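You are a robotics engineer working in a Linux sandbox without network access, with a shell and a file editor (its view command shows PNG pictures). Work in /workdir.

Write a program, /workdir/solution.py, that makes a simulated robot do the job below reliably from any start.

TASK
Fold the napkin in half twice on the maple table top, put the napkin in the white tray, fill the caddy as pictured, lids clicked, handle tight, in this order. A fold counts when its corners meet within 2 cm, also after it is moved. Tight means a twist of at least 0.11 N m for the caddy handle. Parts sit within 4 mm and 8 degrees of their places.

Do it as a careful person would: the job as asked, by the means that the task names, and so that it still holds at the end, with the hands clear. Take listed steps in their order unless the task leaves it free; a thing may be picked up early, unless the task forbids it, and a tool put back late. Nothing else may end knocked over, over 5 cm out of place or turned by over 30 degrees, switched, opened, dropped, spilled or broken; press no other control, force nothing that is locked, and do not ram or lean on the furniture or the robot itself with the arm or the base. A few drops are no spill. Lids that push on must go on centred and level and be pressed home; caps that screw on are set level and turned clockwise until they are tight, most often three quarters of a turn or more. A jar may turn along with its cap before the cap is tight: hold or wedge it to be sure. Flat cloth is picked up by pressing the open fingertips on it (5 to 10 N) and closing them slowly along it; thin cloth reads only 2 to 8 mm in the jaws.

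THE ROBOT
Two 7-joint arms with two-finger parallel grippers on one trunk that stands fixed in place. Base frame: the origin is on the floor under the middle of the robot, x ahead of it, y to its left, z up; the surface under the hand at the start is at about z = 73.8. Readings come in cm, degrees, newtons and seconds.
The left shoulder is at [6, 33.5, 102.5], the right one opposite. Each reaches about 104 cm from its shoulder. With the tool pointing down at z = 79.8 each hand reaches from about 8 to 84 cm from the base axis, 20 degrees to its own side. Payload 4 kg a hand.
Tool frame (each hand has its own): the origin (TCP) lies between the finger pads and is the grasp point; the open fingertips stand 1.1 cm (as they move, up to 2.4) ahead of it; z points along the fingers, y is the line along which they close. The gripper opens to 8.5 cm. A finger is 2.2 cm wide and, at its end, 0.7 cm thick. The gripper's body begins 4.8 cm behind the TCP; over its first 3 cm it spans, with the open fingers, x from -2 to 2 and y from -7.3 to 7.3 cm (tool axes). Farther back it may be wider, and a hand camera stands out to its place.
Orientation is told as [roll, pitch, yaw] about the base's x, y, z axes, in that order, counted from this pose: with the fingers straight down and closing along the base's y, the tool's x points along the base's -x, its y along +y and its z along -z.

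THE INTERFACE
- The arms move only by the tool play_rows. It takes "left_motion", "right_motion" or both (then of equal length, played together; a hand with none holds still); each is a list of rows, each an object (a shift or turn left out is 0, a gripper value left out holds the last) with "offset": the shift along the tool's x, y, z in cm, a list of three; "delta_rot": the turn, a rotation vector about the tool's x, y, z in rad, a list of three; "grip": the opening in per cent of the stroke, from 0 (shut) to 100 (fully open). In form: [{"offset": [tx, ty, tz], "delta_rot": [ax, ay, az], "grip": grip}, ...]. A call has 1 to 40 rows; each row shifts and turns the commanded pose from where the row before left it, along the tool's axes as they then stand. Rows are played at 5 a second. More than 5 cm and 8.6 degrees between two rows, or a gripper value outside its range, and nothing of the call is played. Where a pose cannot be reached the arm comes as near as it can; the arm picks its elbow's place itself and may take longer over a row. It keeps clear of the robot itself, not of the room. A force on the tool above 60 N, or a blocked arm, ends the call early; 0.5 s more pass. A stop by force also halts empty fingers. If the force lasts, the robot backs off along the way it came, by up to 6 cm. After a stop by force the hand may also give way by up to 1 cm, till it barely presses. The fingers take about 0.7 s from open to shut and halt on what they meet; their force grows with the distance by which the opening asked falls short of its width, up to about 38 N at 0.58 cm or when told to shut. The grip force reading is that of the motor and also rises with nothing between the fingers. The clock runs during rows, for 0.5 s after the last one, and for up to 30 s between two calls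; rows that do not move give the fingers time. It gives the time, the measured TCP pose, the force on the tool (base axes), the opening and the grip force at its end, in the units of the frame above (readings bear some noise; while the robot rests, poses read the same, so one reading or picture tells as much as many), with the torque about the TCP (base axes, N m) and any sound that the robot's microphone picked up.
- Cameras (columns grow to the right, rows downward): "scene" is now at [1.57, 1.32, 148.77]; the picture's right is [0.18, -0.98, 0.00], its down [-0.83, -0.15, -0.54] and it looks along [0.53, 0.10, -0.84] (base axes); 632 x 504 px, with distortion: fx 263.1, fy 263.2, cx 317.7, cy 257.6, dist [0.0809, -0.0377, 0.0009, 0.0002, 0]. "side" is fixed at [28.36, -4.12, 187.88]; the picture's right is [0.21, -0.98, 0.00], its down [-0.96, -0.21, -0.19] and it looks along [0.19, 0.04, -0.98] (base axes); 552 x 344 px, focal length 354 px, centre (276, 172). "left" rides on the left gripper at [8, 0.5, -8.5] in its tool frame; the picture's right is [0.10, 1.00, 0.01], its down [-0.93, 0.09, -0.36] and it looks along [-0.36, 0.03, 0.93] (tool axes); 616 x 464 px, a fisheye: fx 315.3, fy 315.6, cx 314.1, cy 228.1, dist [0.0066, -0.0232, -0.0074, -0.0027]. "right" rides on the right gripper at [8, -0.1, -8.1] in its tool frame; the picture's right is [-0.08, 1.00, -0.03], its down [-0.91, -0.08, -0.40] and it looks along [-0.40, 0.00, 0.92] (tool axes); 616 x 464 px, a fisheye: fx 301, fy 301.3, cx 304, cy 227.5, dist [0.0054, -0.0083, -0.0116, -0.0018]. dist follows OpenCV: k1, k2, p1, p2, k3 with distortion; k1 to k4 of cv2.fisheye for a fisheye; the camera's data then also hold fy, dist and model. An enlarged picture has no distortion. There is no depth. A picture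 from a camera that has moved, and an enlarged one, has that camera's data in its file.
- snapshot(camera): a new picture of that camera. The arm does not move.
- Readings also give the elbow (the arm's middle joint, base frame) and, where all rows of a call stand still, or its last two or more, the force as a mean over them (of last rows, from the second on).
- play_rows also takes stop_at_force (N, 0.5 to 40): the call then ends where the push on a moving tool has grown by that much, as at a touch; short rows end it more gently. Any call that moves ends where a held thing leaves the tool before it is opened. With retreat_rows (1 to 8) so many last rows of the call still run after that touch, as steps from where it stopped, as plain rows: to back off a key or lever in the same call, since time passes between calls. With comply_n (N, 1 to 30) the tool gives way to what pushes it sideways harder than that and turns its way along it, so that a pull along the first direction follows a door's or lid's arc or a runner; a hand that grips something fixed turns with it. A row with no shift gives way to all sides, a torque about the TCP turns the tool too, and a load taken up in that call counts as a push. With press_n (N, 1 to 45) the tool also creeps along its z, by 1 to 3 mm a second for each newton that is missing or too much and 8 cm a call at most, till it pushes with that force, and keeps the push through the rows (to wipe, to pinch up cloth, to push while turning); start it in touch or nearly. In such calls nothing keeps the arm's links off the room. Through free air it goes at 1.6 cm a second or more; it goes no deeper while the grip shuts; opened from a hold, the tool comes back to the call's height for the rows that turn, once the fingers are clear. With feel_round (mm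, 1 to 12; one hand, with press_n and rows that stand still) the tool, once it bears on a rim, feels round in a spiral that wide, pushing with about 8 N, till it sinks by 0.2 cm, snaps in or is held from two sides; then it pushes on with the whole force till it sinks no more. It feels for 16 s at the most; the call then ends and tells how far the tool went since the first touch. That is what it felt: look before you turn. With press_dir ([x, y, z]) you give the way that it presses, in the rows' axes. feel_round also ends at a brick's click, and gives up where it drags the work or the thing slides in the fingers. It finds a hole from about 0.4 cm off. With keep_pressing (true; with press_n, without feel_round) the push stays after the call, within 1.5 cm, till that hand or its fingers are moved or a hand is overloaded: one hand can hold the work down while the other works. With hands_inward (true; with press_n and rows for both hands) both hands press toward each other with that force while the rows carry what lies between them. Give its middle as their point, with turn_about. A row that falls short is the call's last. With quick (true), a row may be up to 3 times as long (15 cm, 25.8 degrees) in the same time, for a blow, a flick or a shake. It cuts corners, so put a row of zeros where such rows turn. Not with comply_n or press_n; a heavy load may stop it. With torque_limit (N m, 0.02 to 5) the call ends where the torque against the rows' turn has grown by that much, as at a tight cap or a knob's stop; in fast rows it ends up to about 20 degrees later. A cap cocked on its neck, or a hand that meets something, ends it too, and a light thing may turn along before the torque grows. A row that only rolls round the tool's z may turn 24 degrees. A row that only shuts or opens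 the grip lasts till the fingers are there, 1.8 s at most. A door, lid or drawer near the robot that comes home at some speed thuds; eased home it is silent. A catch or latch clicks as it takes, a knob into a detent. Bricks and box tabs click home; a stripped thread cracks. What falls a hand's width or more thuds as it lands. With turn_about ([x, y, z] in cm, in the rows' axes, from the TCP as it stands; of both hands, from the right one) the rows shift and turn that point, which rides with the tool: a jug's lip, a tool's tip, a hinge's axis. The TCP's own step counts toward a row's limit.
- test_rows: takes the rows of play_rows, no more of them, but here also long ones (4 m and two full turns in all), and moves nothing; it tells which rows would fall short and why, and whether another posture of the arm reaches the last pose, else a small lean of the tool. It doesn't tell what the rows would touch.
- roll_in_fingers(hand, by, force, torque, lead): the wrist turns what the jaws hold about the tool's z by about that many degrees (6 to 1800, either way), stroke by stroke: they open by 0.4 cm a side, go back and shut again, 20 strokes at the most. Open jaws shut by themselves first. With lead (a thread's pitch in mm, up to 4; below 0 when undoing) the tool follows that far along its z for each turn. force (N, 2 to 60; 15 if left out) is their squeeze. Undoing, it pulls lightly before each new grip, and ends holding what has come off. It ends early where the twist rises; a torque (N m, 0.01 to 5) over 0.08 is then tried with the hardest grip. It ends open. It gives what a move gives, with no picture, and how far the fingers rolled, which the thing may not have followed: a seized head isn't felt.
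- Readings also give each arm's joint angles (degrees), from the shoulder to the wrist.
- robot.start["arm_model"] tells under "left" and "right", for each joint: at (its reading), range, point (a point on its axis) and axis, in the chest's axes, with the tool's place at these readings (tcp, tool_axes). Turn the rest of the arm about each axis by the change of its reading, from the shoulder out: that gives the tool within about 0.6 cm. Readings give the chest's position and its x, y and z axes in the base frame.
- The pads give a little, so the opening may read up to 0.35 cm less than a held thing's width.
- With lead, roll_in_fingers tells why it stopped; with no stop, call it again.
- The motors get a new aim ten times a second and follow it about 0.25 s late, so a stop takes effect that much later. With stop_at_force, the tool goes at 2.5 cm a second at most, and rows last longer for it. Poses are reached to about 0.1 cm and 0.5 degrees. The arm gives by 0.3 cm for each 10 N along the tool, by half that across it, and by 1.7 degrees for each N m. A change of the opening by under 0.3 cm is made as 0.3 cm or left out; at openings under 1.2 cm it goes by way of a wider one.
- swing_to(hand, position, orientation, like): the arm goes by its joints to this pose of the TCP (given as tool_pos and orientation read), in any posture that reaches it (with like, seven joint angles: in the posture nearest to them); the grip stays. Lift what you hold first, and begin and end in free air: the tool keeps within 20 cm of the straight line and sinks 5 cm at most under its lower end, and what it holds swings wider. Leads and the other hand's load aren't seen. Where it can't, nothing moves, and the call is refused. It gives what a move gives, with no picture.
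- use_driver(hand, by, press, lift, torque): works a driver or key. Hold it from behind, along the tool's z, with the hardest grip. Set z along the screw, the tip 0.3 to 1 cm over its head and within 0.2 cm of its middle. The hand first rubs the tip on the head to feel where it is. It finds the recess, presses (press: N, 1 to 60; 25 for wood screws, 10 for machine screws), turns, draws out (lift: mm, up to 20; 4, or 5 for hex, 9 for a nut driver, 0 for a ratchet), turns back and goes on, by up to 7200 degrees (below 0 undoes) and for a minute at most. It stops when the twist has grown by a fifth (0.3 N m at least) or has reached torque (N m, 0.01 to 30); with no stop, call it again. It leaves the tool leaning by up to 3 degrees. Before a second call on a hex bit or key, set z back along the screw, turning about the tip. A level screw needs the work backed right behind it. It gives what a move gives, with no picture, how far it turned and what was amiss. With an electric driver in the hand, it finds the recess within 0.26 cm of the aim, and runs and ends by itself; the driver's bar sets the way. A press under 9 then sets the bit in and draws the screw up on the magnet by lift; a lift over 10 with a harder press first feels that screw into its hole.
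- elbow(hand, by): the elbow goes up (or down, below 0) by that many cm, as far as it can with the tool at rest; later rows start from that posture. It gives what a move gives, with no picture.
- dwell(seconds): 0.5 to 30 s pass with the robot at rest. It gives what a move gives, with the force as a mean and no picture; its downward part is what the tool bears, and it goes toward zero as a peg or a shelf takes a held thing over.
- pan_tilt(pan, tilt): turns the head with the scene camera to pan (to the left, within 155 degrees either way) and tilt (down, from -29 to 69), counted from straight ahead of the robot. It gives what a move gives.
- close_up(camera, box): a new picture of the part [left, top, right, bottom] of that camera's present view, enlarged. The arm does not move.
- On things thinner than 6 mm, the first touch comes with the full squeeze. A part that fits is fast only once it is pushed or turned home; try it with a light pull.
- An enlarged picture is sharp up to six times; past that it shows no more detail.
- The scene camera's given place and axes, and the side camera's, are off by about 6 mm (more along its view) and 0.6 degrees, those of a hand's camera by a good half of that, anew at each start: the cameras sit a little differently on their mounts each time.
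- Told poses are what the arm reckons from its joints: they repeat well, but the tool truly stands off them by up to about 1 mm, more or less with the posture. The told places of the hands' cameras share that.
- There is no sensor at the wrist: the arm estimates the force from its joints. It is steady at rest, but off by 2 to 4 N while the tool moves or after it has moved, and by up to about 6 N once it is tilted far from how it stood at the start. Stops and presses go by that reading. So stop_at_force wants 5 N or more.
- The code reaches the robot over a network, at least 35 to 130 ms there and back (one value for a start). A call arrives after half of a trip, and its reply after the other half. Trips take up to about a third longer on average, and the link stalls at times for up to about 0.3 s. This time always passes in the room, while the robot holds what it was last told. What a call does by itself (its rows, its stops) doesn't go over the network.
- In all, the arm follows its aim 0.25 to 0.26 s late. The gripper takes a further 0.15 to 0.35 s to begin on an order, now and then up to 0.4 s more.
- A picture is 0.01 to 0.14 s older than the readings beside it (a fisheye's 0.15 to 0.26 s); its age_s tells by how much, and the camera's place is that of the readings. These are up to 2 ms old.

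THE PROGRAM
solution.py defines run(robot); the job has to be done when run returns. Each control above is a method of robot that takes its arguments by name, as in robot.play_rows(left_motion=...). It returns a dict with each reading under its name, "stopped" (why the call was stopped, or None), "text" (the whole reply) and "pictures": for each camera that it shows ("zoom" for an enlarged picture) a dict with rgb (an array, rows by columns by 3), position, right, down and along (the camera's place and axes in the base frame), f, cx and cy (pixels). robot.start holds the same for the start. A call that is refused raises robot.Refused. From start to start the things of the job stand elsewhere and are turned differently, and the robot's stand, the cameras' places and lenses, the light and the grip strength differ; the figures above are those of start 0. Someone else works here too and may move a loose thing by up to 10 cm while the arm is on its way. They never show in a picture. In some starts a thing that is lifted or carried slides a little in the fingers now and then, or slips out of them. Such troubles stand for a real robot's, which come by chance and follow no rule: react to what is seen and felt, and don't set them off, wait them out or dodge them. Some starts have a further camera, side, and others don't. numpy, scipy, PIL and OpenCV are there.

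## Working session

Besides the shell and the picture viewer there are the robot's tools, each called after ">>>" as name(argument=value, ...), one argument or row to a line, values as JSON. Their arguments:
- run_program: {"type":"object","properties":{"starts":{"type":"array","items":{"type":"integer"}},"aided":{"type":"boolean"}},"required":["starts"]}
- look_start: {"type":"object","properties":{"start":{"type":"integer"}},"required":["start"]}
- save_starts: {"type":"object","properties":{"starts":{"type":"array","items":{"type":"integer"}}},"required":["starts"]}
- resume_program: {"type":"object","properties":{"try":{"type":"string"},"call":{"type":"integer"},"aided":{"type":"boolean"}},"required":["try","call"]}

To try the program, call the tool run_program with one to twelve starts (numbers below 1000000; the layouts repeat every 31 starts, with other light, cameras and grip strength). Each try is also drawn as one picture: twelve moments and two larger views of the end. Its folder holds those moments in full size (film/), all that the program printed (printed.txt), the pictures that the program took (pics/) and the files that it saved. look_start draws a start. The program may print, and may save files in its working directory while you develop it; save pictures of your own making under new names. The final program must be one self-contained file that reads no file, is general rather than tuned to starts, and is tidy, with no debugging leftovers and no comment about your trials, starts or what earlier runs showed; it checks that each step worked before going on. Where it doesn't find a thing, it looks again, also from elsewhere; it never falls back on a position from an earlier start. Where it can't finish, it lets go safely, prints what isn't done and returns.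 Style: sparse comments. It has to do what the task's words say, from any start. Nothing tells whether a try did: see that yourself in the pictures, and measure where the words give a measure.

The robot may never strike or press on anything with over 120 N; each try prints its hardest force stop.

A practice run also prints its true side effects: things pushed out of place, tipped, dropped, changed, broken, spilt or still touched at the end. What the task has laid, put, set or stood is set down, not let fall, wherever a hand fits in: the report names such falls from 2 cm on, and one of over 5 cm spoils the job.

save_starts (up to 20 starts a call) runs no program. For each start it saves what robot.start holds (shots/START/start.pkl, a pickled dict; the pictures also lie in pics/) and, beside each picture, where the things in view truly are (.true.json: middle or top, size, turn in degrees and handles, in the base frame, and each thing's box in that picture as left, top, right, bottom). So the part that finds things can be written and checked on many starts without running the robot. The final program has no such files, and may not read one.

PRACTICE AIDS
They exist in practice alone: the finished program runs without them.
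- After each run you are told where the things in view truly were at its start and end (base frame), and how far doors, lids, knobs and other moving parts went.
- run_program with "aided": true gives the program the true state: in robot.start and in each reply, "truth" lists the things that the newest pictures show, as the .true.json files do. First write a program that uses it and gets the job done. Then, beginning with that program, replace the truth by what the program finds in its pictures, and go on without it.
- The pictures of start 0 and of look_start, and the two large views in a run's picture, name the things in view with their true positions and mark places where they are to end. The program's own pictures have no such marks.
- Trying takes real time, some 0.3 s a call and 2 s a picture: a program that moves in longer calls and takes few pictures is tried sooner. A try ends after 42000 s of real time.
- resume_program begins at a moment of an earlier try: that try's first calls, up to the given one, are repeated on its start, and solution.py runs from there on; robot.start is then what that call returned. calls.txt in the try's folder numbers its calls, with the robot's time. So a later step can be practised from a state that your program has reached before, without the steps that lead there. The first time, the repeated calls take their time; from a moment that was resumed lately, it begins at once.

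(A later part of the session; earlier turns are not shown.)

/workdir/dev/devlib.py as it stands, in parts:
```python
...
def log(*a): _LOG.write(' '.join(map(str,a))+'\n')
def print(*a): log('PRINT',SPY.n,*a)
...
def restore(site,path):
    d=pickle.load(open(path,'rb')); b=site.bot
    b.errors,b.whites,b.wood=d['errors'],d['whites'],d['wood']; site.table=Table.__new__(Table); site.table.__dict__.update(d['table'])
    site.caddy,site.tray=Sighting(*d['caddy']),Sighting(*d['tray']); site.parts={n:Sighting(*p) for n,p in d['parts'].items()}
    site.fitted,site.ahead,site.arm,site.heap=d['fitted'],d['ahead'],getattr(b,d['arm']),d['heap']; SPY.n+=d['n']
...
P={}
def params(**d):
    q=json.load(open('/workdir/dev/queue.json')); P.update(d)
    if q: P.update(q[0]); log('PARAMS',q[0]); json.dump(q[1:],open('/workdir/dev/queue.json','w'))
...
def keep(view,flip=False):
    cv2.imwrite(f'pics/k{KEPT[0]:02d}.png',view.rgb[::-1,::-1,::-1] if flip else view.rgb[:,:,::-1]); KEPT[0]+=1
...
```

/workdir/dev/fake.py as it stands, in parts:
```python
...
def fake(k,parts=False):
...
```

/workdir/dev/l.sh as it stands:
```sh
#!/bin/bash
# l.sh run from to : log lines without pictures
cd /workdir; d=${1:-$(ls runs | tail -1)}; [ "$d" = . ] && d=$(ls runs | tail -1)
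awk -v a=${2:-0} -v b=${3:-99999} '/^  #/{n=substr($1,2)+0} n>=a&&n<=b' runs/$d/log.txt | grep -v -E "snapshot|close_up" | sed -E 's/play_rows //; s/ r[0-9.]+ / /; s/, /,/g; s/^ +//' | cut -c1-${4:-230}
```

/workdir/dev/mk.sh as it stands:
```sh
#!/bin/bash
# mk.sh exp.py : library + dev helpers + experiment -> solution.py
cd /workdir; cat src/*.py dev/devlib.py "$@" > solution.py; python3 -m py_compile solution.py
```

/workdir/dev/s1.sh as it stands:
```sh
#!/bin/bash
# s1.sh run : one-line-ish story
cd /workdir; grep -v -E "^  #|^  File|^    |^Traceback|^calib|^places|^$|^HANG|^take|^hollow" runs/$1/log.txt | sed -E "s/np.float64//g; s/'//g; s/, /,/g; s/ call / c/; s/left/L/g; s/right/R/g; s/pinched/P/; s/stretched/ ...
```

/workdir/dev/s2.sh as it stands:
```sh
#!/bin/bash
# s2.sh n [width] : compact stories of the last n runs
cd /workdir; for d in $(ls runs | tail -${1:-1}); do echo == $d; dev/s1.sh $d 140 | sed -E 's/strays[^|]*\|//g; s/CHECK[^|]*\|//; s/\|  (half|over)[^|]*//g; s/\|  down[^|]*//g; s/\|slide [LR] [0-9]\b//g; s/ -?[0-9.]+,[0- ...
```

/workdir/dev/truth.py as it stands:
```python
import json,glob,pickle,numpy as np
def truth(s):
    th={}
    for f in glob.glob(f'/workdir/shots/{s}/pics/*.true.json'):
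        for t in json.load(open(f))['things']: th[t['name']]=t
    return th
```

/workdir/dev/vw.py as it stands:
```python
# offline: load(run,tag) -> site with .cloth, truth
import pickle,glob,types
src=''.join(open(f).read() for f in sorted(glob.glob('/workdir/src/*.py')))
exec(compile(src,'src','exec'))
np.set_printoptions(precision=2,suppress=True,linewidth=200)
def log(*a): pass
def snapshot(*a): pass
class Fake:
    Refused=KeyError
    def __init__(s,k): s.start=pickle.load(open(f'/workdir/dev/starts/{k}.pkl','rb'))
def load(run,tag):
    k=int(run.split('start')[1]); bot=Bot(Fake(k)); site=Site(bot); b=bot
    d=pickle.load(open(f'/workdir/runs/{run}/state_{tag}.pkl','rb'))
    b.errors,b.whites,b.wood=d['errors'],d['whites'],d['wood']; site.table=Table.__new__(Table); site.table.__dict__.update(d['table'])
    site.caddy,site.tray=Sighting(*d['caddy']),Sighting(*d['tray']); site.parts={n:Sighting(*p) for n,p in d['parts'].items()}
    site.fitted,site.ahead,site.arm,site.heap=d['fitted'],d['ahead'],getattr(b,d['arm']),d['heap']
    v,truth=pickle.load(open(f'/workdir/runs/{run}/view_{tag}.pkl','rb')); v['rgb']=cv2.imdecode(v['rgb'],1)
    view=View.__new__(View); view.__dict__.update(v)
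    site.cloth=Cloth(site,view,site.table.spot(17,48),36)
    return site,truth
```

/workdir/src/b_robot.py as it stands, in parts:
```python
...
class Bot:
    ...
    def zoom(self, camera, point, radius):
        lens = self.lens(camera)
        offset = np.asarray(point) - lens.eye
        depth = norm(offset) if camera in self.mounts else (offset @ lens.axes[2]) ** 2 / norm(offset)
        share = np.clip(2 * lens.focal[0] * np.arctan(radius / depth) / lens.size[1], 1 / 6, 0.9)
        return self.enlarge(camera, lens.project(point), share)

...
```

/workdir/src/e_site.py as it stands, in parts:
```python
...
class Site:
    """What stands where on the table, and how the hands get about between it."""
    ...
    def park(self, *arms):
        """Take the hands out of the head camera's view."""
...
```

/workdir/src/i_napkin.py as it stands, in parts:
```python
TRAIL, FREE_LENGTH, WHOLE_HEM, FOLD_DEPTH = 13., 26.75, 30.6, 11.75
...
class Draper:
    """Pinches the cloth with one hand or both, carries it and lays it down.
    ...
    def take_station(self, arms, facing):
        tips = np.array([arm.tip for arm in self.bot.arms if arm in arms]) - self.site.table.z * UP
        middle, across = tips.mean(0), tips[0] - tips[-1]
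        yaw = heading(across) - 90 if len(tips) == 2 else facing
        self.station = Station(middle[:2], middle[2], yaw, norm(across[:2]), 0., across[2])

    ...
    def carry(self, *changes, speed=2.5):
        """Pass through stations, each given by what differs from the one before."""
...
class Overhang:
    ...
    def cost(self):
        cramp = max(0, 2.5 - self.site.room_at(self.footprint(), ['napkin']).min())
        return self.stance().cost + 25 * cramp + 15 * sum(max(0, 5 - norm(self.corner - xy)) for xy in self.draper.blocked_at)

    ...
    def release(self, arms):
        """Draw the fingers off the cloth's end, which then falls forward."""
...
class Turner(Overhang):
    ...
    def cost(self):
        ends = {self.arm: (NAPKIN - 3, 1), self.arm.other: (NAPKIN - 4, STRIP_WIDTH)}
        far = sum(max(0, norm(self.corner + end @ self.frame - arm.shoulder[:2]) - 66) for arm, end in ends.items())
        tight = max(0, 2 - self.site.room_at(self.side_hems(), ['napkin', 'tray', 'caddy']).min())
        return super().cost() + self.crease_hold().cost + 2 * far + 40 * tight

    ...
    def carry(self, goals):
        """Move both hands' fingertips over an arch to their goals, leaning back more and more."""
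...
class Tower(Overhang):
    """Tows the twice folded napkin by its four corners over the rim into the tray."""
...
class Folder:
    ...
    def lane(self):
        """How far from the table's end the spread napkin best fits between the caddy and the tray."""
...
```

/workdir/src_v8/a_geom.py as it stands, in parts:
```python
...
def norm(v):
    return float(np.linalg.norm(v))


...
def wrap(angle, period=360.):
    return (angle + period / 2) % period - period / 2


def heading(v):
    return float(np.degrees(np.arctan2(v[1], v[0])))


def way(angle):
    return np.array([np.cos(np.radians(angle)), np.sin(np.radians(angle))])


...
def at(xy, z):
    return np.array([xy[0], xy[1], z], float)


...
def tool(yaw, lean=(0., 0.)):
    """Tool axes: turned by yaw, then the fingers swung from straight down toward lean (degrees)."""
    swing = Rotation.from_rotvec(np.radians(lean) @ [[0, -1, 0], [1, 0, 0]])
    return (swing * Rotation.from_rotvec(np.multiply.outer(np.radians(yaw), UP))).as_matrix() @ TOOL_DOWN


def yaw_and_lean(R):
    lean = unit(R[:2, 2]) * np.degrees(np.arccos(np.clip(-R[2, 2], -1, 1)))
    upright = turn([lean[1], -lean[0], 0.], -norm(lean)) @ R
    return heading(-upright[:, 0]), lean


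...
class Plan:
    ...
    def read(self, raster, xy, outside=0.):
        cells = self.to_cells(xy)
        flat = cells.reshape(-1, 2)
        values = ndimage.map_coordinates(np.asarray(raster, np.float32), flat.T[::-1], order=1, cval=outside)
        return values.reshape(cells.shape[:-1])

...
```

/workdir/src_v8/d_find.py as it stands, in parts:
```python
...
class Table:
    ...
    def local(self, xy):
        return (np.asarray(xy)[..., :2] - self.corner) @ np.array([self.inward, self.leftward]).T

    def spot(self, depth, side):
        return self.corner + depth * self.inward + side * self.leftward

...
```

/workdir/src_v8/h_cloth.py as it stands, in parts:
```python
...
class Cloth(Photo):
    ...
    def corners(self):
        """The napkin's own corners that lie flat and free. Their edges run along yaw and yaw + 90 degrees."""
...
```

View /workdir/pics/m.png

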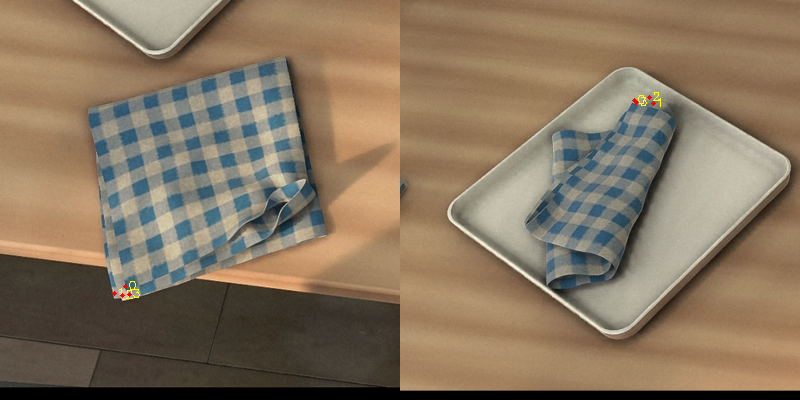

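```bash
cd /workdir && cat dev/fake.py; cat > dev/trays.py <<'E'
exec(open('dev/fake.py').read())
for k in range(31):
    try: site,F,T=fake(k,False)
    except Exception as e: print(k,'?',e); continue
    tb=site.table; b=site.bot
    others=[(n,tb.local(np.array(t.get('centre',t.get('top')))).round().tolist()) for n,t in T.items() if 'pack' in n or 'box' in n or 'card' in n]
    print(k,'tray',tb.local(site.tray.xy).round(),round(wrap(site.tray.yaw-tb.yaw,90)),'lane',round(F.lane()),'L',tb.local(b.left.shoulder).round(),'R',tb.local(b.right.shoulder).round(),'dR',round(norm(site.tray.xy-b.right.shoulder[:2])),'caddy',tb.local(site.caddy.xy).round(),min(others,key=lambda o:o[1][1],default=''))
E
python3 dev/trays.py
```

```text
# offline site from the true places: fake(k)
exec(open('/workdir/dev/vw.py').read()); exec(open('/workdir/dev/truth.py').read())
class Fake2:
    Refused=KeyError
    def __init__(s,k): s.start=pickle.load(open(f'/workdir/shots/{k}/start.pkl','rb'))
def fake(k,parts=False):
    T=truth(k); site=Site(Bot(Fake2(k))); t=T['maple table top']; tb=site.table=Table.__new__(Table)
    tb.z=t['top'][2]; tb.yaw=wrap(t['yaw']+90,180); tb.inward,tb.leftward=way(tb.yaw),way(tb.yaw+90)
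    tb.corner=np.array(t['top'][:2])-tb.inward*t['size'][1]/2-tb.leftward*t['size'][0]/2; tb.boards=[]
    g=lambda n:Sighting(np.array((T[n].get('centre') or T[n]['top'])[:2]),T[n].get('yaw',0))
    site.caddy=g('sprinkle caddy'); site.tray=g([n for n in T if 'tray' in n][0])
    site.cloth=types.SimpleNamespace(spots=np.zeros((1,2)))
    site.arm=site.bot.right
    for n in T if parts else ():
        if 'shaker' in n: site.parts['lid' if 'lid' in n else 'shaker',n.split()[0]]=g(n)
        if n=='caddy handle': site.parts[LYING_HANDLE]=g(n)
    return site,Folder(Picker(site)),T
0 tray [23. 74.] 42 lane 43 L [-26.  73.] R [-32.   8.] dR 86 caddy [29. 21.] 
1 tray [15. 68.] 0 lane 40 L [-31.  84.] R [-35.  18.] dR 71 caddy [28. 19.] 
2 tray [30. 74.] -39 lane 44 L [-29.  85.] R [-37.  19.] dR 86 caddy [26. 22.] ('white pack', [11.0, 89.0])
3 tray [18. 72.] -14 lane 43 L [-21.  82.] R [-28.  17.] dR 72 caddy [29. 19.] ('blue pack', [25.0, 89.0])
4 tray [15. 74.] 7 lane 43 L [-34.  84.] R [-30.  18.] dR 71 caddy [25. 23.] 
5 tray [22. 72.] 4 lane 42 L [-18.  77.] R [-26.  12.] dR 77 caddy [32. 20.] 
6 tray [26. 71.] 10 lane 42 L [-34.  73.] R [-34.   7.] dR 87 caddy [33. 23.] 
7 tray [31. 74.] 36 lane 44 L [-25.  76.] R [-21.  10.] dR 83 caddy [31. 21.] 
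8 tray [16. 73.] -29 lane 43 L [-24.  74.] R [-27.   8.] dR 78 caddy [29. 23.] 
9 tray [23. 74.] 36 lane 44 L [-31.  78.] R [-35.  12.] dR 85 caddy [28. 21.] 
10 tray [12. 76.] 4 lane 46 L [-44.  82.] R [-37.  17.] dR 77 caddy [26. 20.] 
11 tray [19. 72.] -26 lane 43 L [-30.  78.] R [-33.  12.] dR 80 caddy [31. 21.] 
12 tray [21. 69.] -7 lane 41 L [-26.  64.] R [-33.  -2.] dR 89 caddy [28. 19.] 
13 tray [23. 74.] -22 lane 45 L [-35.  81.] R [-28.  16.] dR 78 caddy [26. 23.] 
14 tray [31. 68.] -6 lane 43 L [-45.  78.] R [-37.  13.] dR 88 caddy [28. 20.] 
15 tray [28. 76.] -15 lane 47 L [-40.  79.] R [-43.  13.] dR 96 caddy [26. 23.] 
16 tray [25. 76.] 14 lane 44 L [-30.  79.] R [-29.  13.] dR 83 caddy [26. 15.] 
17 tray [20. 70.] 9 lane 40 L [-28.  79.] R [-28.  13.] dR 75 caddy [29. 24.] 
18 tray [29. 73.] 11 lane 45 L [-37.  79.] R [-42.  13.] dR 93 caddy [26. 23.] 
19 tray [19. 76.] 16 lane 44 L [-44.  71.] R [-40.   5.] dR 92 caddy [29. 23.] 
20 tray [16. 75.] 24 lane 43 L [-40.  75.] R [-37.  10.] dR 84 caddy [27. 20.] 
21 tray [29. 73.] -4 lane 45 L [-23.  75.] R [-30.  10.] dR 87 caddy [28. 21.] 
22 tray [30. 75.] 12 lane 44 L [-21.  66.] R [-70.  20.] dR 114 caddy [27. 16.] 
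23 tray [29. 73.] -11 lane 45 L [-22.  77.] R [-20.  11.] dR 78 caddy [28. 21.] 
24 tray [23. 74.] -16 lane 46 L [-33.  66.] R [-31.   0.] dR 92 caddy [25. 22.] 
25 tray [16. 74.] -15 lane 45 L [-35.  80.] R [-37.  14.] dR 80 caddy [27. 23.] ('white pack', [16.0, 93.0])
26 tray [17. 70.] -3 lane 41 L [-37.  79.] R [-33.  13.] dR 76 caddy [30. 17.] 
27 tray [18. 76.] -17 lane 46 L [-26.  66.] R [-29.  -0.] dR 89 caddy [31. 22.] 
28 tray [34. 78.] -38 lane 46 L [-39.  79.] R [-40.  13.] dR 99 caddy [30. 20.] 
29 tray [29. 75.] -29 lane 43 L [-20.  70.] R [-17.   4.] dR 84 caddy [28. 18.] 
30 tray [27. 73.] 21 lane 44 L [-19.  66.] R [-64.  18.] dR 105 caddy [31. 22.] 
```

```bash
cd /workdir && cat > dev/scoops.py <<'E'
exec(open('dev/fake.py').read())
ts=range(20,76,4); print('      ',' '.join('%3d'%t for t in ts))
for k in range(31):
    site,F,T=fake(k,False); tb=site.table; b=site.bot
    for arm in b.arms:
        print('%2d'%k,arm.name[0],'  ',' '.join('%3d'%min(999,Tower(F.draper,arm,tb.spot(-3.5,t),tb.yaw+arm.side*12).cost()) for t in ts),end='  |  ' if arm is b.left else '\n')
E
python3 dev/scoops.py; tail -n 40 runs/107_start29/calls.txt | head -14 | cut -c1-100
```

```text
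        20  24  28  32  36  40  44  48  52  56  60  64  68  72
 0 l      8   8  11  16  40  60  55  38  35  29  20  50  88  89  |   0 r     11  11  13  15  15  12  12   9  53  82  84  88  85  86
 1 l      8   8   8   8   8   8  12  15  31 105 102 107 100  90  |   1 r      7   6   6   8   9  11  83  89  89  85  85  86  89  89
 2 l      9   8   8   8   8   9  12  19  25  28  28  24  18  25  |   2 r      7   6   6   6   8   8   8   9   7  13  82  62  41  20
 3 l      9   9   9  10  15  89 164 181 202 172 184 153 130 101  |   3 r      9  11  13  16  22  26  28  67 103  92  90  82  87  84
 4 l      8   8   8   8   8  16   8   9  12  11  91  86  92  87  |   4 r      7   9  12  15  16  22  24  86  98  93  89  88  89  87
 5 l      9   9  14  89 196 278 325 345 309 243 215 156 154 150  |   5 r     14  17  27  34  38  54  66 116  93  89  90  93  95 105
 6 l      8   8   8   8   9  10  12  11  11  11   8   8   7  26  |   6 r      8  11  11  11  11  11   9  31  45  65  79  81  86  79
 7 l      9   8  10  14  40  83  87  75  41  37  29  19  15  12  |   7 r     28  40  49  90 141 171 178 160  82  15  10  60  39  18
 8 l      9   9  13  25 103 143 141 192 116  57 127 114 101  88  |   8 r     19  29  36  41  63  75  58  77  89  87  87  89  91  84
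 9 l      8   8   8   8   9  12  15  18  18  16  15  26  81  84  |   9 r      6   8  10  11  11  11  11   9  43  81  76  83  83  84
10 l      8   8   8   8   8   7   7   7   7   8  22  88  82  88  |  10 r      6   6   6   6   8   8   9  28  82  88  86  87  89  89
11 l      8   8   8   8  10  15  22  25  30  34  83 103  92  91  |  11 r      8  10  11  12  13  12  12  33  84  85  85  86  86  89
12 l     13  25  82  93  77  45  39  31  21  85  91  88  84  85  |  12 r     13  14  13  12  10   8  27  86  83  87  83  85  88  90
13 l      8   8   8   8   8   8   7   9  11  11  11  68  84  85  |  13 r     10  13  16  20  27  30  31  29  51  90  86  85  88  90
14 l      8   8   8   8   7   7   7   7   7   7   6   6   6   6  |  14 r      6   6   6   7   8   8   7   7   8   8   8   8   8   8
15 l      8   8   8   8   8   7   7   7   7   7   6   6   6  26  |  15 r      6   6   6   6   7   7   7   7   7  70  56  36  15   8
16 l      8   8   8   8   9  12  16  19  20  18  16  13  11  22  |  16 r     11  13  16  19  24  25  24  20  40  58  84  84  81  89
17 l      8   8   8   9  12  19  28  32  33  99  95 100  85  92  |  17 r     12  16  20  27  31  33  75 103  91  90  87  89  84  83
18 l      8   8   8   8   8   7   7   7   7   8   6   6   6   6  |  18 r      6   6   6   6   7   7   7   7   7   8   8  17  38  19
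19 l      8   8   7   7   7   7   7   7   6   6  85  70  88  77  |  19 r      6   6   7   7   7   7   7  31  87  82  85  85  86  85
20 l      8   8   8   8   7   7   7   7   7  11  83  84  87  85  |  20 r      6   6   8   8   8   9   7  68  81  86  84  86  87  88
21 l      9   9  13  21 103 140 139 115  81  45  36  25  17  17  |  21 r     11  13  16  17  20  19  16  12  36  26  21  14   8   8
22 l     18 107 185 199 187 152 117  51  49 243 281 418 460 512  |  22 r      6   6   6   6   6   7   7   7   7   7   7  29  94 266
23 l     14  12  13  18  98 180 202 195 152  96  51  40  27  33  |  23 r     42  53 102 174 288 342 334 261 215 101  21   9   9   9
24 l      8  12  34  43  12  12  12  11  11   8   6  77  82  86  |  24 r     15  16  16  16  13  10   8   8  47  85  87  83  85  88
25 l      8   8   8   8   8   8   8   9  11  11  55  83  89  81  |  25 r      6   6   6   8   8   8   8   7  87  87  85  88  89  78
26 l      8   8   8   8   8   8   7   9   9  66  84  88  84  82  |  26 r      6   8  11  11  12  12  35  88  89  85  85  84  88  91
27 l     11  16  41  79  77  52  39  33  25  27  17  76  84  86  |  27 r     26  30  31  29  24  14  10   8  42  89  85  89  89  86
28 l      8   8   8   8   8   7   7   7   7   7   6   6   6   6  |  28 r      6   6   6   6   7   7   7   7   7   8   8   8   8   8
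29 l     46  46 145 241 327 354 319 223 118  64  46  28  15  32  |  29 r    257 413 528 593 592 552 369 177  56  43  87  67  44  24
30 l     46 154 251 280 314 284 216 175  80 275 408 456 477 534  |  30 r      6   6   6   6   6   7   7   7  10  43  83 116 177 370
202 371.3 s play_rows
203 372.7 s play_rows
204 375.9 s play_rows
205 376.0 s close_up
206 383.5 s play_rows
207 383.6 s snapshot
208 385.0 s play_rows
209 387.0 s play_rows
210 388.1 s play_rows
211 392.3 s play_rows
212 392.4 s close_up
213 392.6 s close_up
214 392.9 s close_up
215 397.6 s play_rows
```

```bash
cd /workdir && cat > dev/u6.py <<'E'
@guarded
def run(bot):
    params(R=4.,low=1.3,high=4.5,pitch=-60,speed=1.2,way=16.,endpitch=-45)
    site=Site(bot); restore(site,'/workdir/runs/107_start29/state_18.pkl'); tb=site.table; arm=bot.left; draper=Draper(site)
    T=Tower(draper,arm,tb.spot(-3.6,69.2),tb.yaw+25)
    yaw, lean = yaw_and_lean(arm.axes)
    draper.take_station([arm], heading(-lean)); draper.station = draper.station._replace(pitch=-norm(lean))
    draper.held, draper.steady = {arm: tool(yaw - draper.station.yaw)}, []
    h0=tb.yaw+160; y0=draper.station.yaw; axle=arm.tip[:2]-TRAIL*way(h0); c=axle+P['R']*way(h0-90)
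    shot=lambda: keep(bot.zoom('scene',at(tb.spot(18,72),tb.z),24))
    hs=np.linspace(h0,tb.yaw+P['way'],13)[1:]
    st=[dict(xy=c+P['R']*way(h+90)+TRAIL*way(h),yaw=y0+h-h0,height=P['low']+(P['high']-P['low'])*np.clip((i-5)/4,0,1),pitch=P['pitch']) for i,h in enumerate(hs)]
    for i in range(0,12,3): draper.carry(*st[i:i+3],speed=P['speed']); shot()
    a=draper.station.xy; e=site.tray.xy+8*way(hs[-1])
    for s in (.33,.66,.9): draper.carry(dict(xy=a+s*(e-a),pitch=P['endpitch']),speed=P['speed']); shot()
    draper.carry(dict(xy=e,height=1.8),speed=1); T.release([arm]); site.park(); shot(); corners(site,'end')
E
cat > dev/k.py <<'E'
# k.py cols width : mosaic of the kept pictures of the last run
import sys,glob,cv2,numpy as np,os
c,w=int(sys.argv[1]),int(sys.argv[2]); run=sys.argv[3] if len(sys.argv)>3 else sorted(os.listdir('runs'))[-1]
ims=[cv2.imread(f) for f in sorted(glob.glob(f'runs/{run}/pics/k*.png'))]; ims=[cv2.resize(i,(w,int(w*.8)),interpolation=cv2.INTER_AREA) for i in ims]
while len(ims)%c: ims.append(ims[0]*0)
cv2.imwrite('pics/m.png',np.vstack([np.hstack(ims[i:i+c]) for i in range(0,len(ims),c)]))
E
dev/mk.sh dev/u6.py
```

```text
(no output)
```

>>> resume_program(
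  try="107_start29",
  call=231,
  aided=true,
)

```text
start 29: the program ran to its end; ended at 459 s after 22 calls; force stops 0; side effects: none; picture: runs/108_start29/film.png
truly, at the start (base frame, cm): napkin middle [48.3, 6.0, 76.9], its own corners [[44.6, 18.7, 76.2], [42.5, 8.9, 74.8], [57.5, -2.0, 74.8], [43.6, 9.2, 79.1]], 21% lying open; maple table top top [60.6, 42.9, 74.8], turned -93.0 degrees; tray top [55.7, 34.8, 75.2], turned -122.0 degrees; sprinkle caddy middle [51.9, -22.0, 76.6], turned -96.0 degrees; pink sprinkle shaker middle [33.8, -16.0, 77.8], turned 10.0 degrees; blue sprinkle shaker middle [39.4, -23.1, 77.8], turned 50.0 degrees; yellow sprinkle shaker middle [27.3, 1.8, 77.8], turned -50.0 degrees; purple sprinkle shaker middle [41.0, -36.0, 77.8], turned -99.0 degrees; pink shaker lid middle [37.1, 4.9, 75.5], turned 48.0 degrees; blue shaker lid middle [55.6, -33.0, 75.5], turned -99.0 degrees; yellow shaker lid middle [34.6, -10.1, 75.5], turned -133.0 degrees; purple shaker lid middle [30.5, -22.2, 75.5], turned 132.0 degrees; caddy handle middle [29.9, -31.8, 76.2], turned 25.0 degrees; white tray middle [55.7, 34.8, 75.8], turned -122.0 degrees; caddy leaflet middle [75.0, -10.0, 88.0], turned -91.0 degrees
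truly, at the end (base frame, cm): napkin middle [55.1, 33.8, 75.9], its own corners [[65.1, 34.7, 75.5], [66.0, 34.2, 75.2], [65.9, 34.6, 75.3], [65.5, 35.1, 75.4]], 22% lying open; maple table top top [60.6, 42.9, 74.8], turned -93.0 degrees; tray top [55.9, 34.7, 75.2], turned -122.0 degrees; sprinkle caddy middle [51.9, -22.0, 76.6], turned -96.0 degrees; pink sprinkle shaker middle [48.1, -33.3, 77.8], turned -23.0 degrees; blue sprinkle shaker middle [39.4, -23.1, 77.8], turned 50.0 degrees; yellow sprinkle shaker middle [39.2, -30.0, 77.8], turned -53.0 degrees; purple sprinkle shaker middle [41.0, -36.0, 77.8], turned -99.0 degrees; pink shaker lid middle [61.9, -35.0, 75.5], turned -14.0 degrees; blue shaker lid middle [55.6, -33.0, 75.5], turned -99.0 degrees; yellow shaker lid middle [36.0, -34.8, 75.5], turned -176.0 degrees; purple shaker lid middle [30.5, -22.2, 75.5], turned 132.0 degrees; caddy handle middle [29.9, -31.8, 76.2], turned 25.0 degrees; white pack middle [36.7, 57.6, 75.8], turned -116.0 degrees; pink pack middle [40.0, 65.0, 75.8], turned -91.0 degrees; blue pack middle [53.1, 57.8, 75.8], turned -101.0 degrees
```

```bash
cd /workdir && dev/l.sh . 0 999 150 | tail -22; python3 dev/k.py 4 380
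```

```text
#224  t434.4 L [28.5,37.26,77.19] [59.4,-9.0,151.5] F[-2.3,0.1,-1.3] g0.28 j[-31,61,6,103,-22,77,78] 
#226  t436.9 L [36.5,40.44,77.25] [59.9,-9.1,115.6] F[-2.2,-0.7,-2.0] g0.28 j[-15,69,3,74,-5,97,80] 
#228  t439.4 L [44.83,38.39,79.78] [57.0,-8.8,79.7] F[-2.6,0.5,-2.1] g0.28 j[1,71,0,59,13,107,91] 
#230  t441.9 L [50.47,31.84,80.43] [59.9,-8.9,43.2] F[-2.7,-0.3,-1.6] g0.32 j[19,73,-2,55,30,107,105] 
#232  t443.6 L [54.88,33.28,80.94] [43.4,-7.4,46.0] F[-2.5,-0.4,-0.5] g0.32 j[13,65,-5,58,28,95,107] 
#234  t445.9 L [59.38,34.35,80.97] [43.8,-7.0,46.0] F[-2.4,0.2,-0.8] g0.32 j[12,72,-4,42,29,103,114] 
#236  t448.0 L [62.74,35.24,81.04] [39.3,-6.8,45.9] F[-2.3,-0.4,-1.2] g0.32 j[10,73,-4,35,29,103,118] 
#238  t449.3 L [63.97,35.79,78.51] [35.6,-6.1,46.9] F[-1.8,-0.5,1.3] g0.32 j[8,75,-6,34,28,99,118] 
#239  t450.5 L [63.93,35.79,78.47] [35.6,-6.0,46.9] F[-1.1,-0.4,-1.3] g1.6 j[8,75,-6,35,28,99,118] 
#240  t452.4 L [65.26,33.92,81.67] [35.5,-6.0,46.9] F[-1.4,-0.6,-1.4] g4.56 j[10,76,-5,24,28,107,121] 
#241  t453.4 L [64.74,34.08,87.65] [35.4,-6.0,46.9] F[-2.1,0.0,-1.6] g4.56 j[10,72,-5,24,28,112,123] 
#242  t459.1 L [30.8,57.51,107.11] [0.0,-0.2,-135.1] F[-1.1,0.4,-0.4] g4.56 j[-18,6,30,97,-3,79,4] 
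end 39.8,75.8,0.7 40.8,75.3,0.4 40.7,75.7,0.5 40.2,76.2,0.6 g 4.56 6.0 call 244
```

View /workdir/pics/m.png

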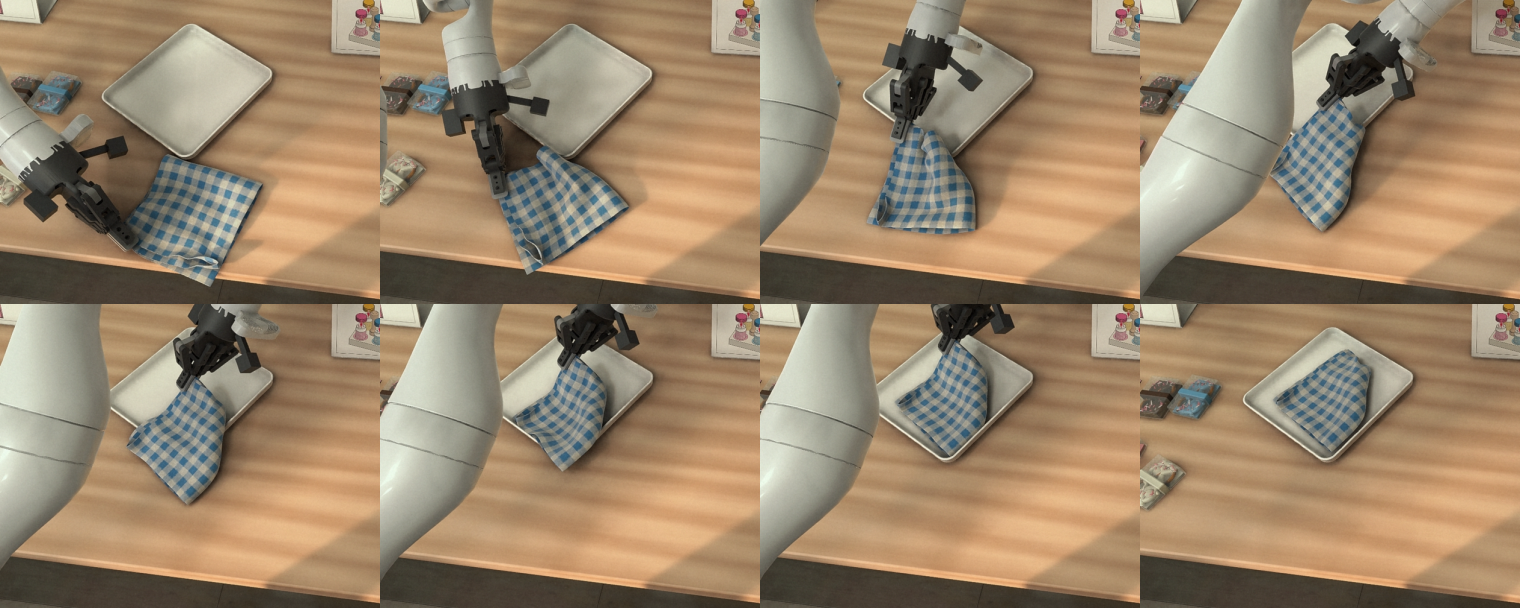

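```bash
cd /workdir && cat > dev/u6.py <<'E'
@guarded
def run(bot):
    params(low=1.3,high=4.,pitch=-60,speed=1.2,way=16.,endpitch=-45)
    site=Site(bot); restore(site,'/workdir/runs/107_start29/state_18.pkl'); tb=site.table; arm=bot.left; draper=Draper(site)
    T=Tower(draper,arm,tb.spot(-3.6,69.2),tb.yaw+25)
    yaw, lean = yaw_and_lean(arm.axes)
    draper.take_station([arm], heading(-lean)); draper.station = draper.station._replace(pitch=-norm(lean))
    draper.held, draper.steady = {arm: tool(yaw - draper.station.yaw)}, []
    h0=tb.yaw+160; y0=draper.station.yaw; S=dict(h=h0,a=arm.tip[:2]-TRAIL*way(h0),z=P['low'])
    shot=lambda: keep(bot.zoom('scene',at(tb.spot(18,66),tb.z),24))
    def go(d,dh,z,pitch):
        n=int(max(abs(dh)/10,abs(d)/3))+1; st=[]; dz=(z-S['z'])/n
        for i in range(n):
            S['a']=S['a']+d/n*way(S['h']+dh/n/2); S['h']+=dh/n; S['z']+=dz
            st.append(dict(xy=S['a']+TRAIL*way(S['h']),yaw=y0+S['h']-h0,height=S['z'],pitch=pitch))
        draper.carry(*st,speed=P['speed']); shot()
    lo,hi,p,q=P['low'],P['high'],P['pitch'],P['endpitch']
    go(0,-30,lo,p); go(-14,0,lo,p)
    w=tb.yaw+P['way']; e=site.tray.xy+(8.5-TRAIL)*way(w)
    go(0,wrap(heading(e-S['a'])-S['h']),lo,p); D=norm(e-S['a']); log(D,S['h']-tb.yaw)
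    go(3,0,hi,p); go((D-3)/2,0,hi,q); go((D-3)/2,0,hi,q); go(0,wrap(w-S['h']),3,q)
    draper.carry(dict(height=1.8),speed=1); T.release([arm]); site.park(); shot(); corners(site,'end')
E
dev/mk.sh dev/u6.py
```

```text
(no output)
```

>>> resume_program(
  try="107_start29",
  call=231,
  aided=true,
)

```text
start 29: the program ran to its end; ended at 463 s after 22 calls; force stops 0; side effects: none; picture: runs/109_start29/film.png
truly, at the start (base frame, cm): napkin middle [48.3, 6.0, 76.9], its own corners [[44.6, 18.7, 76.2], [42.5, 8.9, 74.8], [57.5, -2.0, 74.8], [43.6, 9.2, 79.1]], 21% lying open; maple table top top [60.6, 42.9, 74.8], turned -93.0 degrees; tray top [55.7, 34.8, 75.2], turned -122.0 degrees; sprinkle caddy middle [51.9, -22.0, 76.6], turned -96.0 degrees; pink sprinkle shaker middle [33.8, -16.0, 77.8], turned 10.0 degrees; blue sprinkle shaker middle [39.4, -23.1, 77.8], turned 50.0 degrees; yellow sprinkle shaker middle [27.3, 1.8, 77.8], turned -50.0 degrees; purple sprinkle shaker middle [41.0, -36.0, 77.8], turned -99.0 degrees; pink shaker lid middle [37.1, 4.9, 75.5], turned 48.0 degrees; blue shaker lid middle [55.6, -33.0, 75.5], turned -99.0 degrees; yellow shaker lid middle [34.6, -10.1, 75.5], turned -133.0 degrees; purple shaker lid middle [30.5, -22.2, 75.5], turned 132.0 degrees; caddy handle middle [29.9, -31.8, 76.2], turned 25.0 degrees; white tray middle [55.7, 34.8, 75.8], turned -122.0 degrees; caddy leaflet middle [75.0, -10.0, 88.0], turned -91.0 degrees
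truly, at the end (base frame, cm): napkin middle [58.0, 33.5, 75.7], its own corners [[66.5, 38.1, 75.9], [67.6, 37.3, 75.2], [67.4, 37.4, 75.3], [66.7, 38.2, 75.3]], 24% lying open; maple table top top [60.6, 42.9, 74.8], turned -93.0 degrees; tray top [57.4, 35.0, 75.2], turned -120.0 degrees; sprinkle caddy middle [51.9, -22.0, 76.6], turned -96.0 degrees; pink sprinkle shaker middle [48.1, -33.3, 77.8], turned -23.0 degrees; blue sprinkle shaker middle [39.4, -23.1, 77.8], turned 50.0 degrees; yellow sprinkle shaker middle [39.2, -30.0, 77.8], turned -53.0 degrees; purple sprinkle shaker middle [41.0, -36.0, 77.8], turned -99.0 degrees; pink shaker lid middle [61.9, -35.0, 75.5], turned -14.0 degrees; blue shaker lid middle [55.6, -33.0, 75.5], turned -99.0 degrees; yellow shaker lid middle [36.0, -34.8, 75.5], turned -176.0 degrees; purple shaker lid middle [30.5, -22.2, 75.5], turned 132.0 degrees; caddy handle middle [29.9, -31.8, 76.2], turned 25.0 degrees; white pack middle [36.7, 57.6, 75.8], turned -116.0 degrees; pink pack middle [40.0, 65.0, 75.8], turned -91.0 degrees; blue pack middle [53.1, 57.8, 75.8], turned -101.0 degrees
```

```bash
cd /workdir && dev/s2.sh; python3 dev/k.py 4 380
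```

```text
== 109_start29
23.190212176853606 76.41446077452837| end 41.1,79.2,1.1 42.2,78.5,0.4 42.0,78.6,0.5 41.3,79.3,0.5 g 4.56 6.0 c244|
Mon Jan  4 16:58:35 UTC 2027
```

View /workdir/pics/m.png

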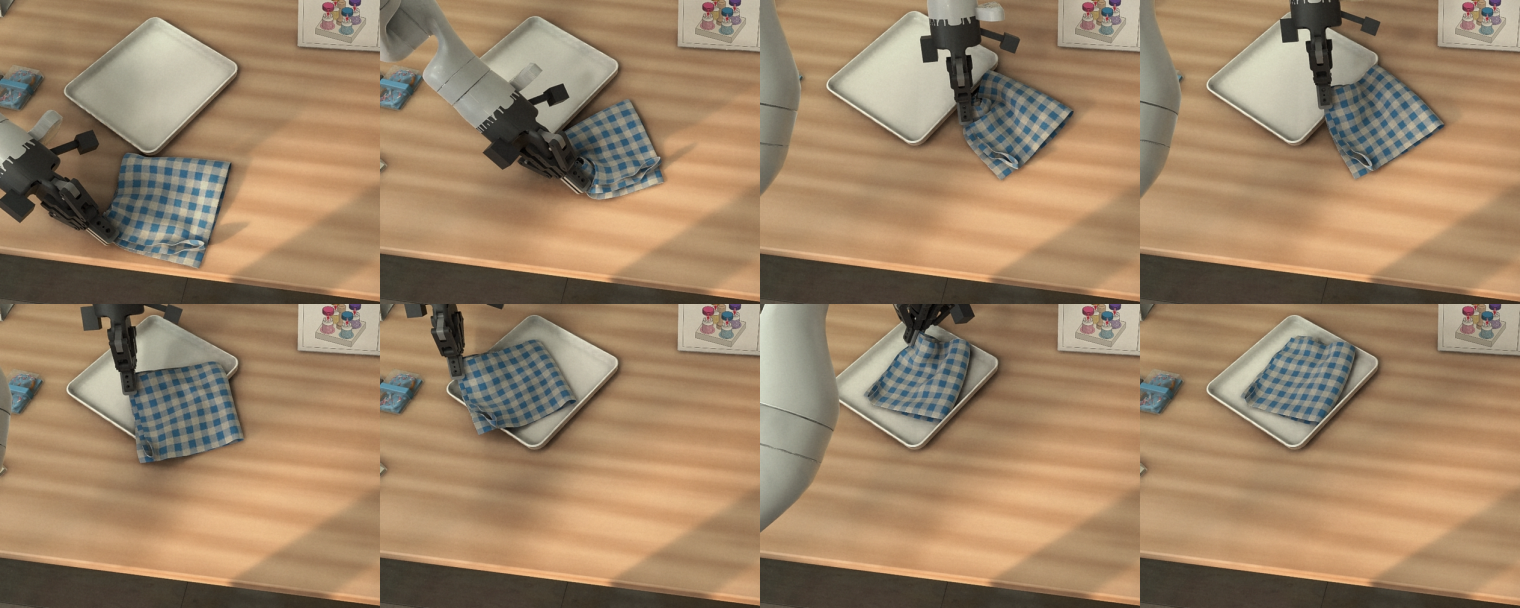

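```bash
cd /workdir && sed -n 1,75p src/a_geom.py; cat dev/ed.py
```

```text
"""Fold the napkin twice, lay it in the tray, then assemble the sprinkle caddy."""
import collections
import contextlib
import copy
import functools
import itertools
import re

import cv2
import numpy as np
from scipy import ndimage, optimize
from scipy.spatial.transform import Rotation

UP = np.array([0., 0., 1.])
TOOL_DOWN = np.diag([-1., 1., -1.])


class Trouble(Exception):
    """A step did not work out."""


def norm(v):
    return float(np.linalg.norm(v))


def unit(v):
    return np.asarray(v, float) / max(norm(v), 1e-9)


def wrap(angle, period=360.):
    return (angle + period / 2) % period - period / 2


def heading(v):
    return float(np.degrees(np.arctan2(v[1], v[0])))


def way(angle):
    return np.array([np.cos(np.radians(angle)), np.sin(np.radians(angle))])


def spun(offset, yaw):
    return offset[0] * way(yaw) + offset[1] * way(yaw + 90)


def perp(v):
    return np.array([-v[1], v[0]])


def at(xy, z):
    return np.array([xy[0], xy[1], z], float)


def turn(axis, angle):
    return Rotation.from_rotvec(unit(axis) * np.radians(angle)).as_matrix()


def rotvec(R):
    return Rotation.from_matrix(R).as_rotvec()


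def angle_between(Ra, Rb):
    return float(np.degrees(norm(rotvec(Ra.T @ Rb))))


def tool(yaw, lean=(0., 0.)):
    """Tool axes: turned by yaw, then the fingers swung from straight down toward lean (degrees)."""
    swing = Rotation.from_rotvec(np.radians(lean) @ [[0, -1, 0], [1, 0, 0]])
    return (swing * Rotation.from_rotvec(np.multiply.outer(np.radians(yaw), UP))).as_matrix() @ TOOL_DOWN


def yaw_and_lean(R):
    lean = unit(R[:2, 2]) * np.degrees(np.arccos(np.clip(-R[2, 2], -1, 1)))
    upright = turn([lean[1], -lean[0], 0.], -norm(lean)) @ R
    return heading(-upright[:, 0]), lean
def sub(path,a,b,n=1):
    path='/workdir/src/'+[f for f in __import__('os').listdir('/workdir/src') if f.startswith(path)][0] if len(path)==1 else path
    s=open(path).read(); assert s.count(a)>=1,(path,a); open(path,'w').write(s.replace(a,b) if n==0 else s.replace(a,b,n))
def swap(path,first,after,new):
    """replace from `first` up to (not including) `after`"""
    path='/workdir/src/'+[f for f in __import__('os').listdir('/workdir/src') if f.startswith(path)][0] if len(path)==1 else path
    s=open(path).read(); i=s.index(first); j=s.index(after,i) if after else len(s); open(path,'w').write(s[:i]+new+s[j:])
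```

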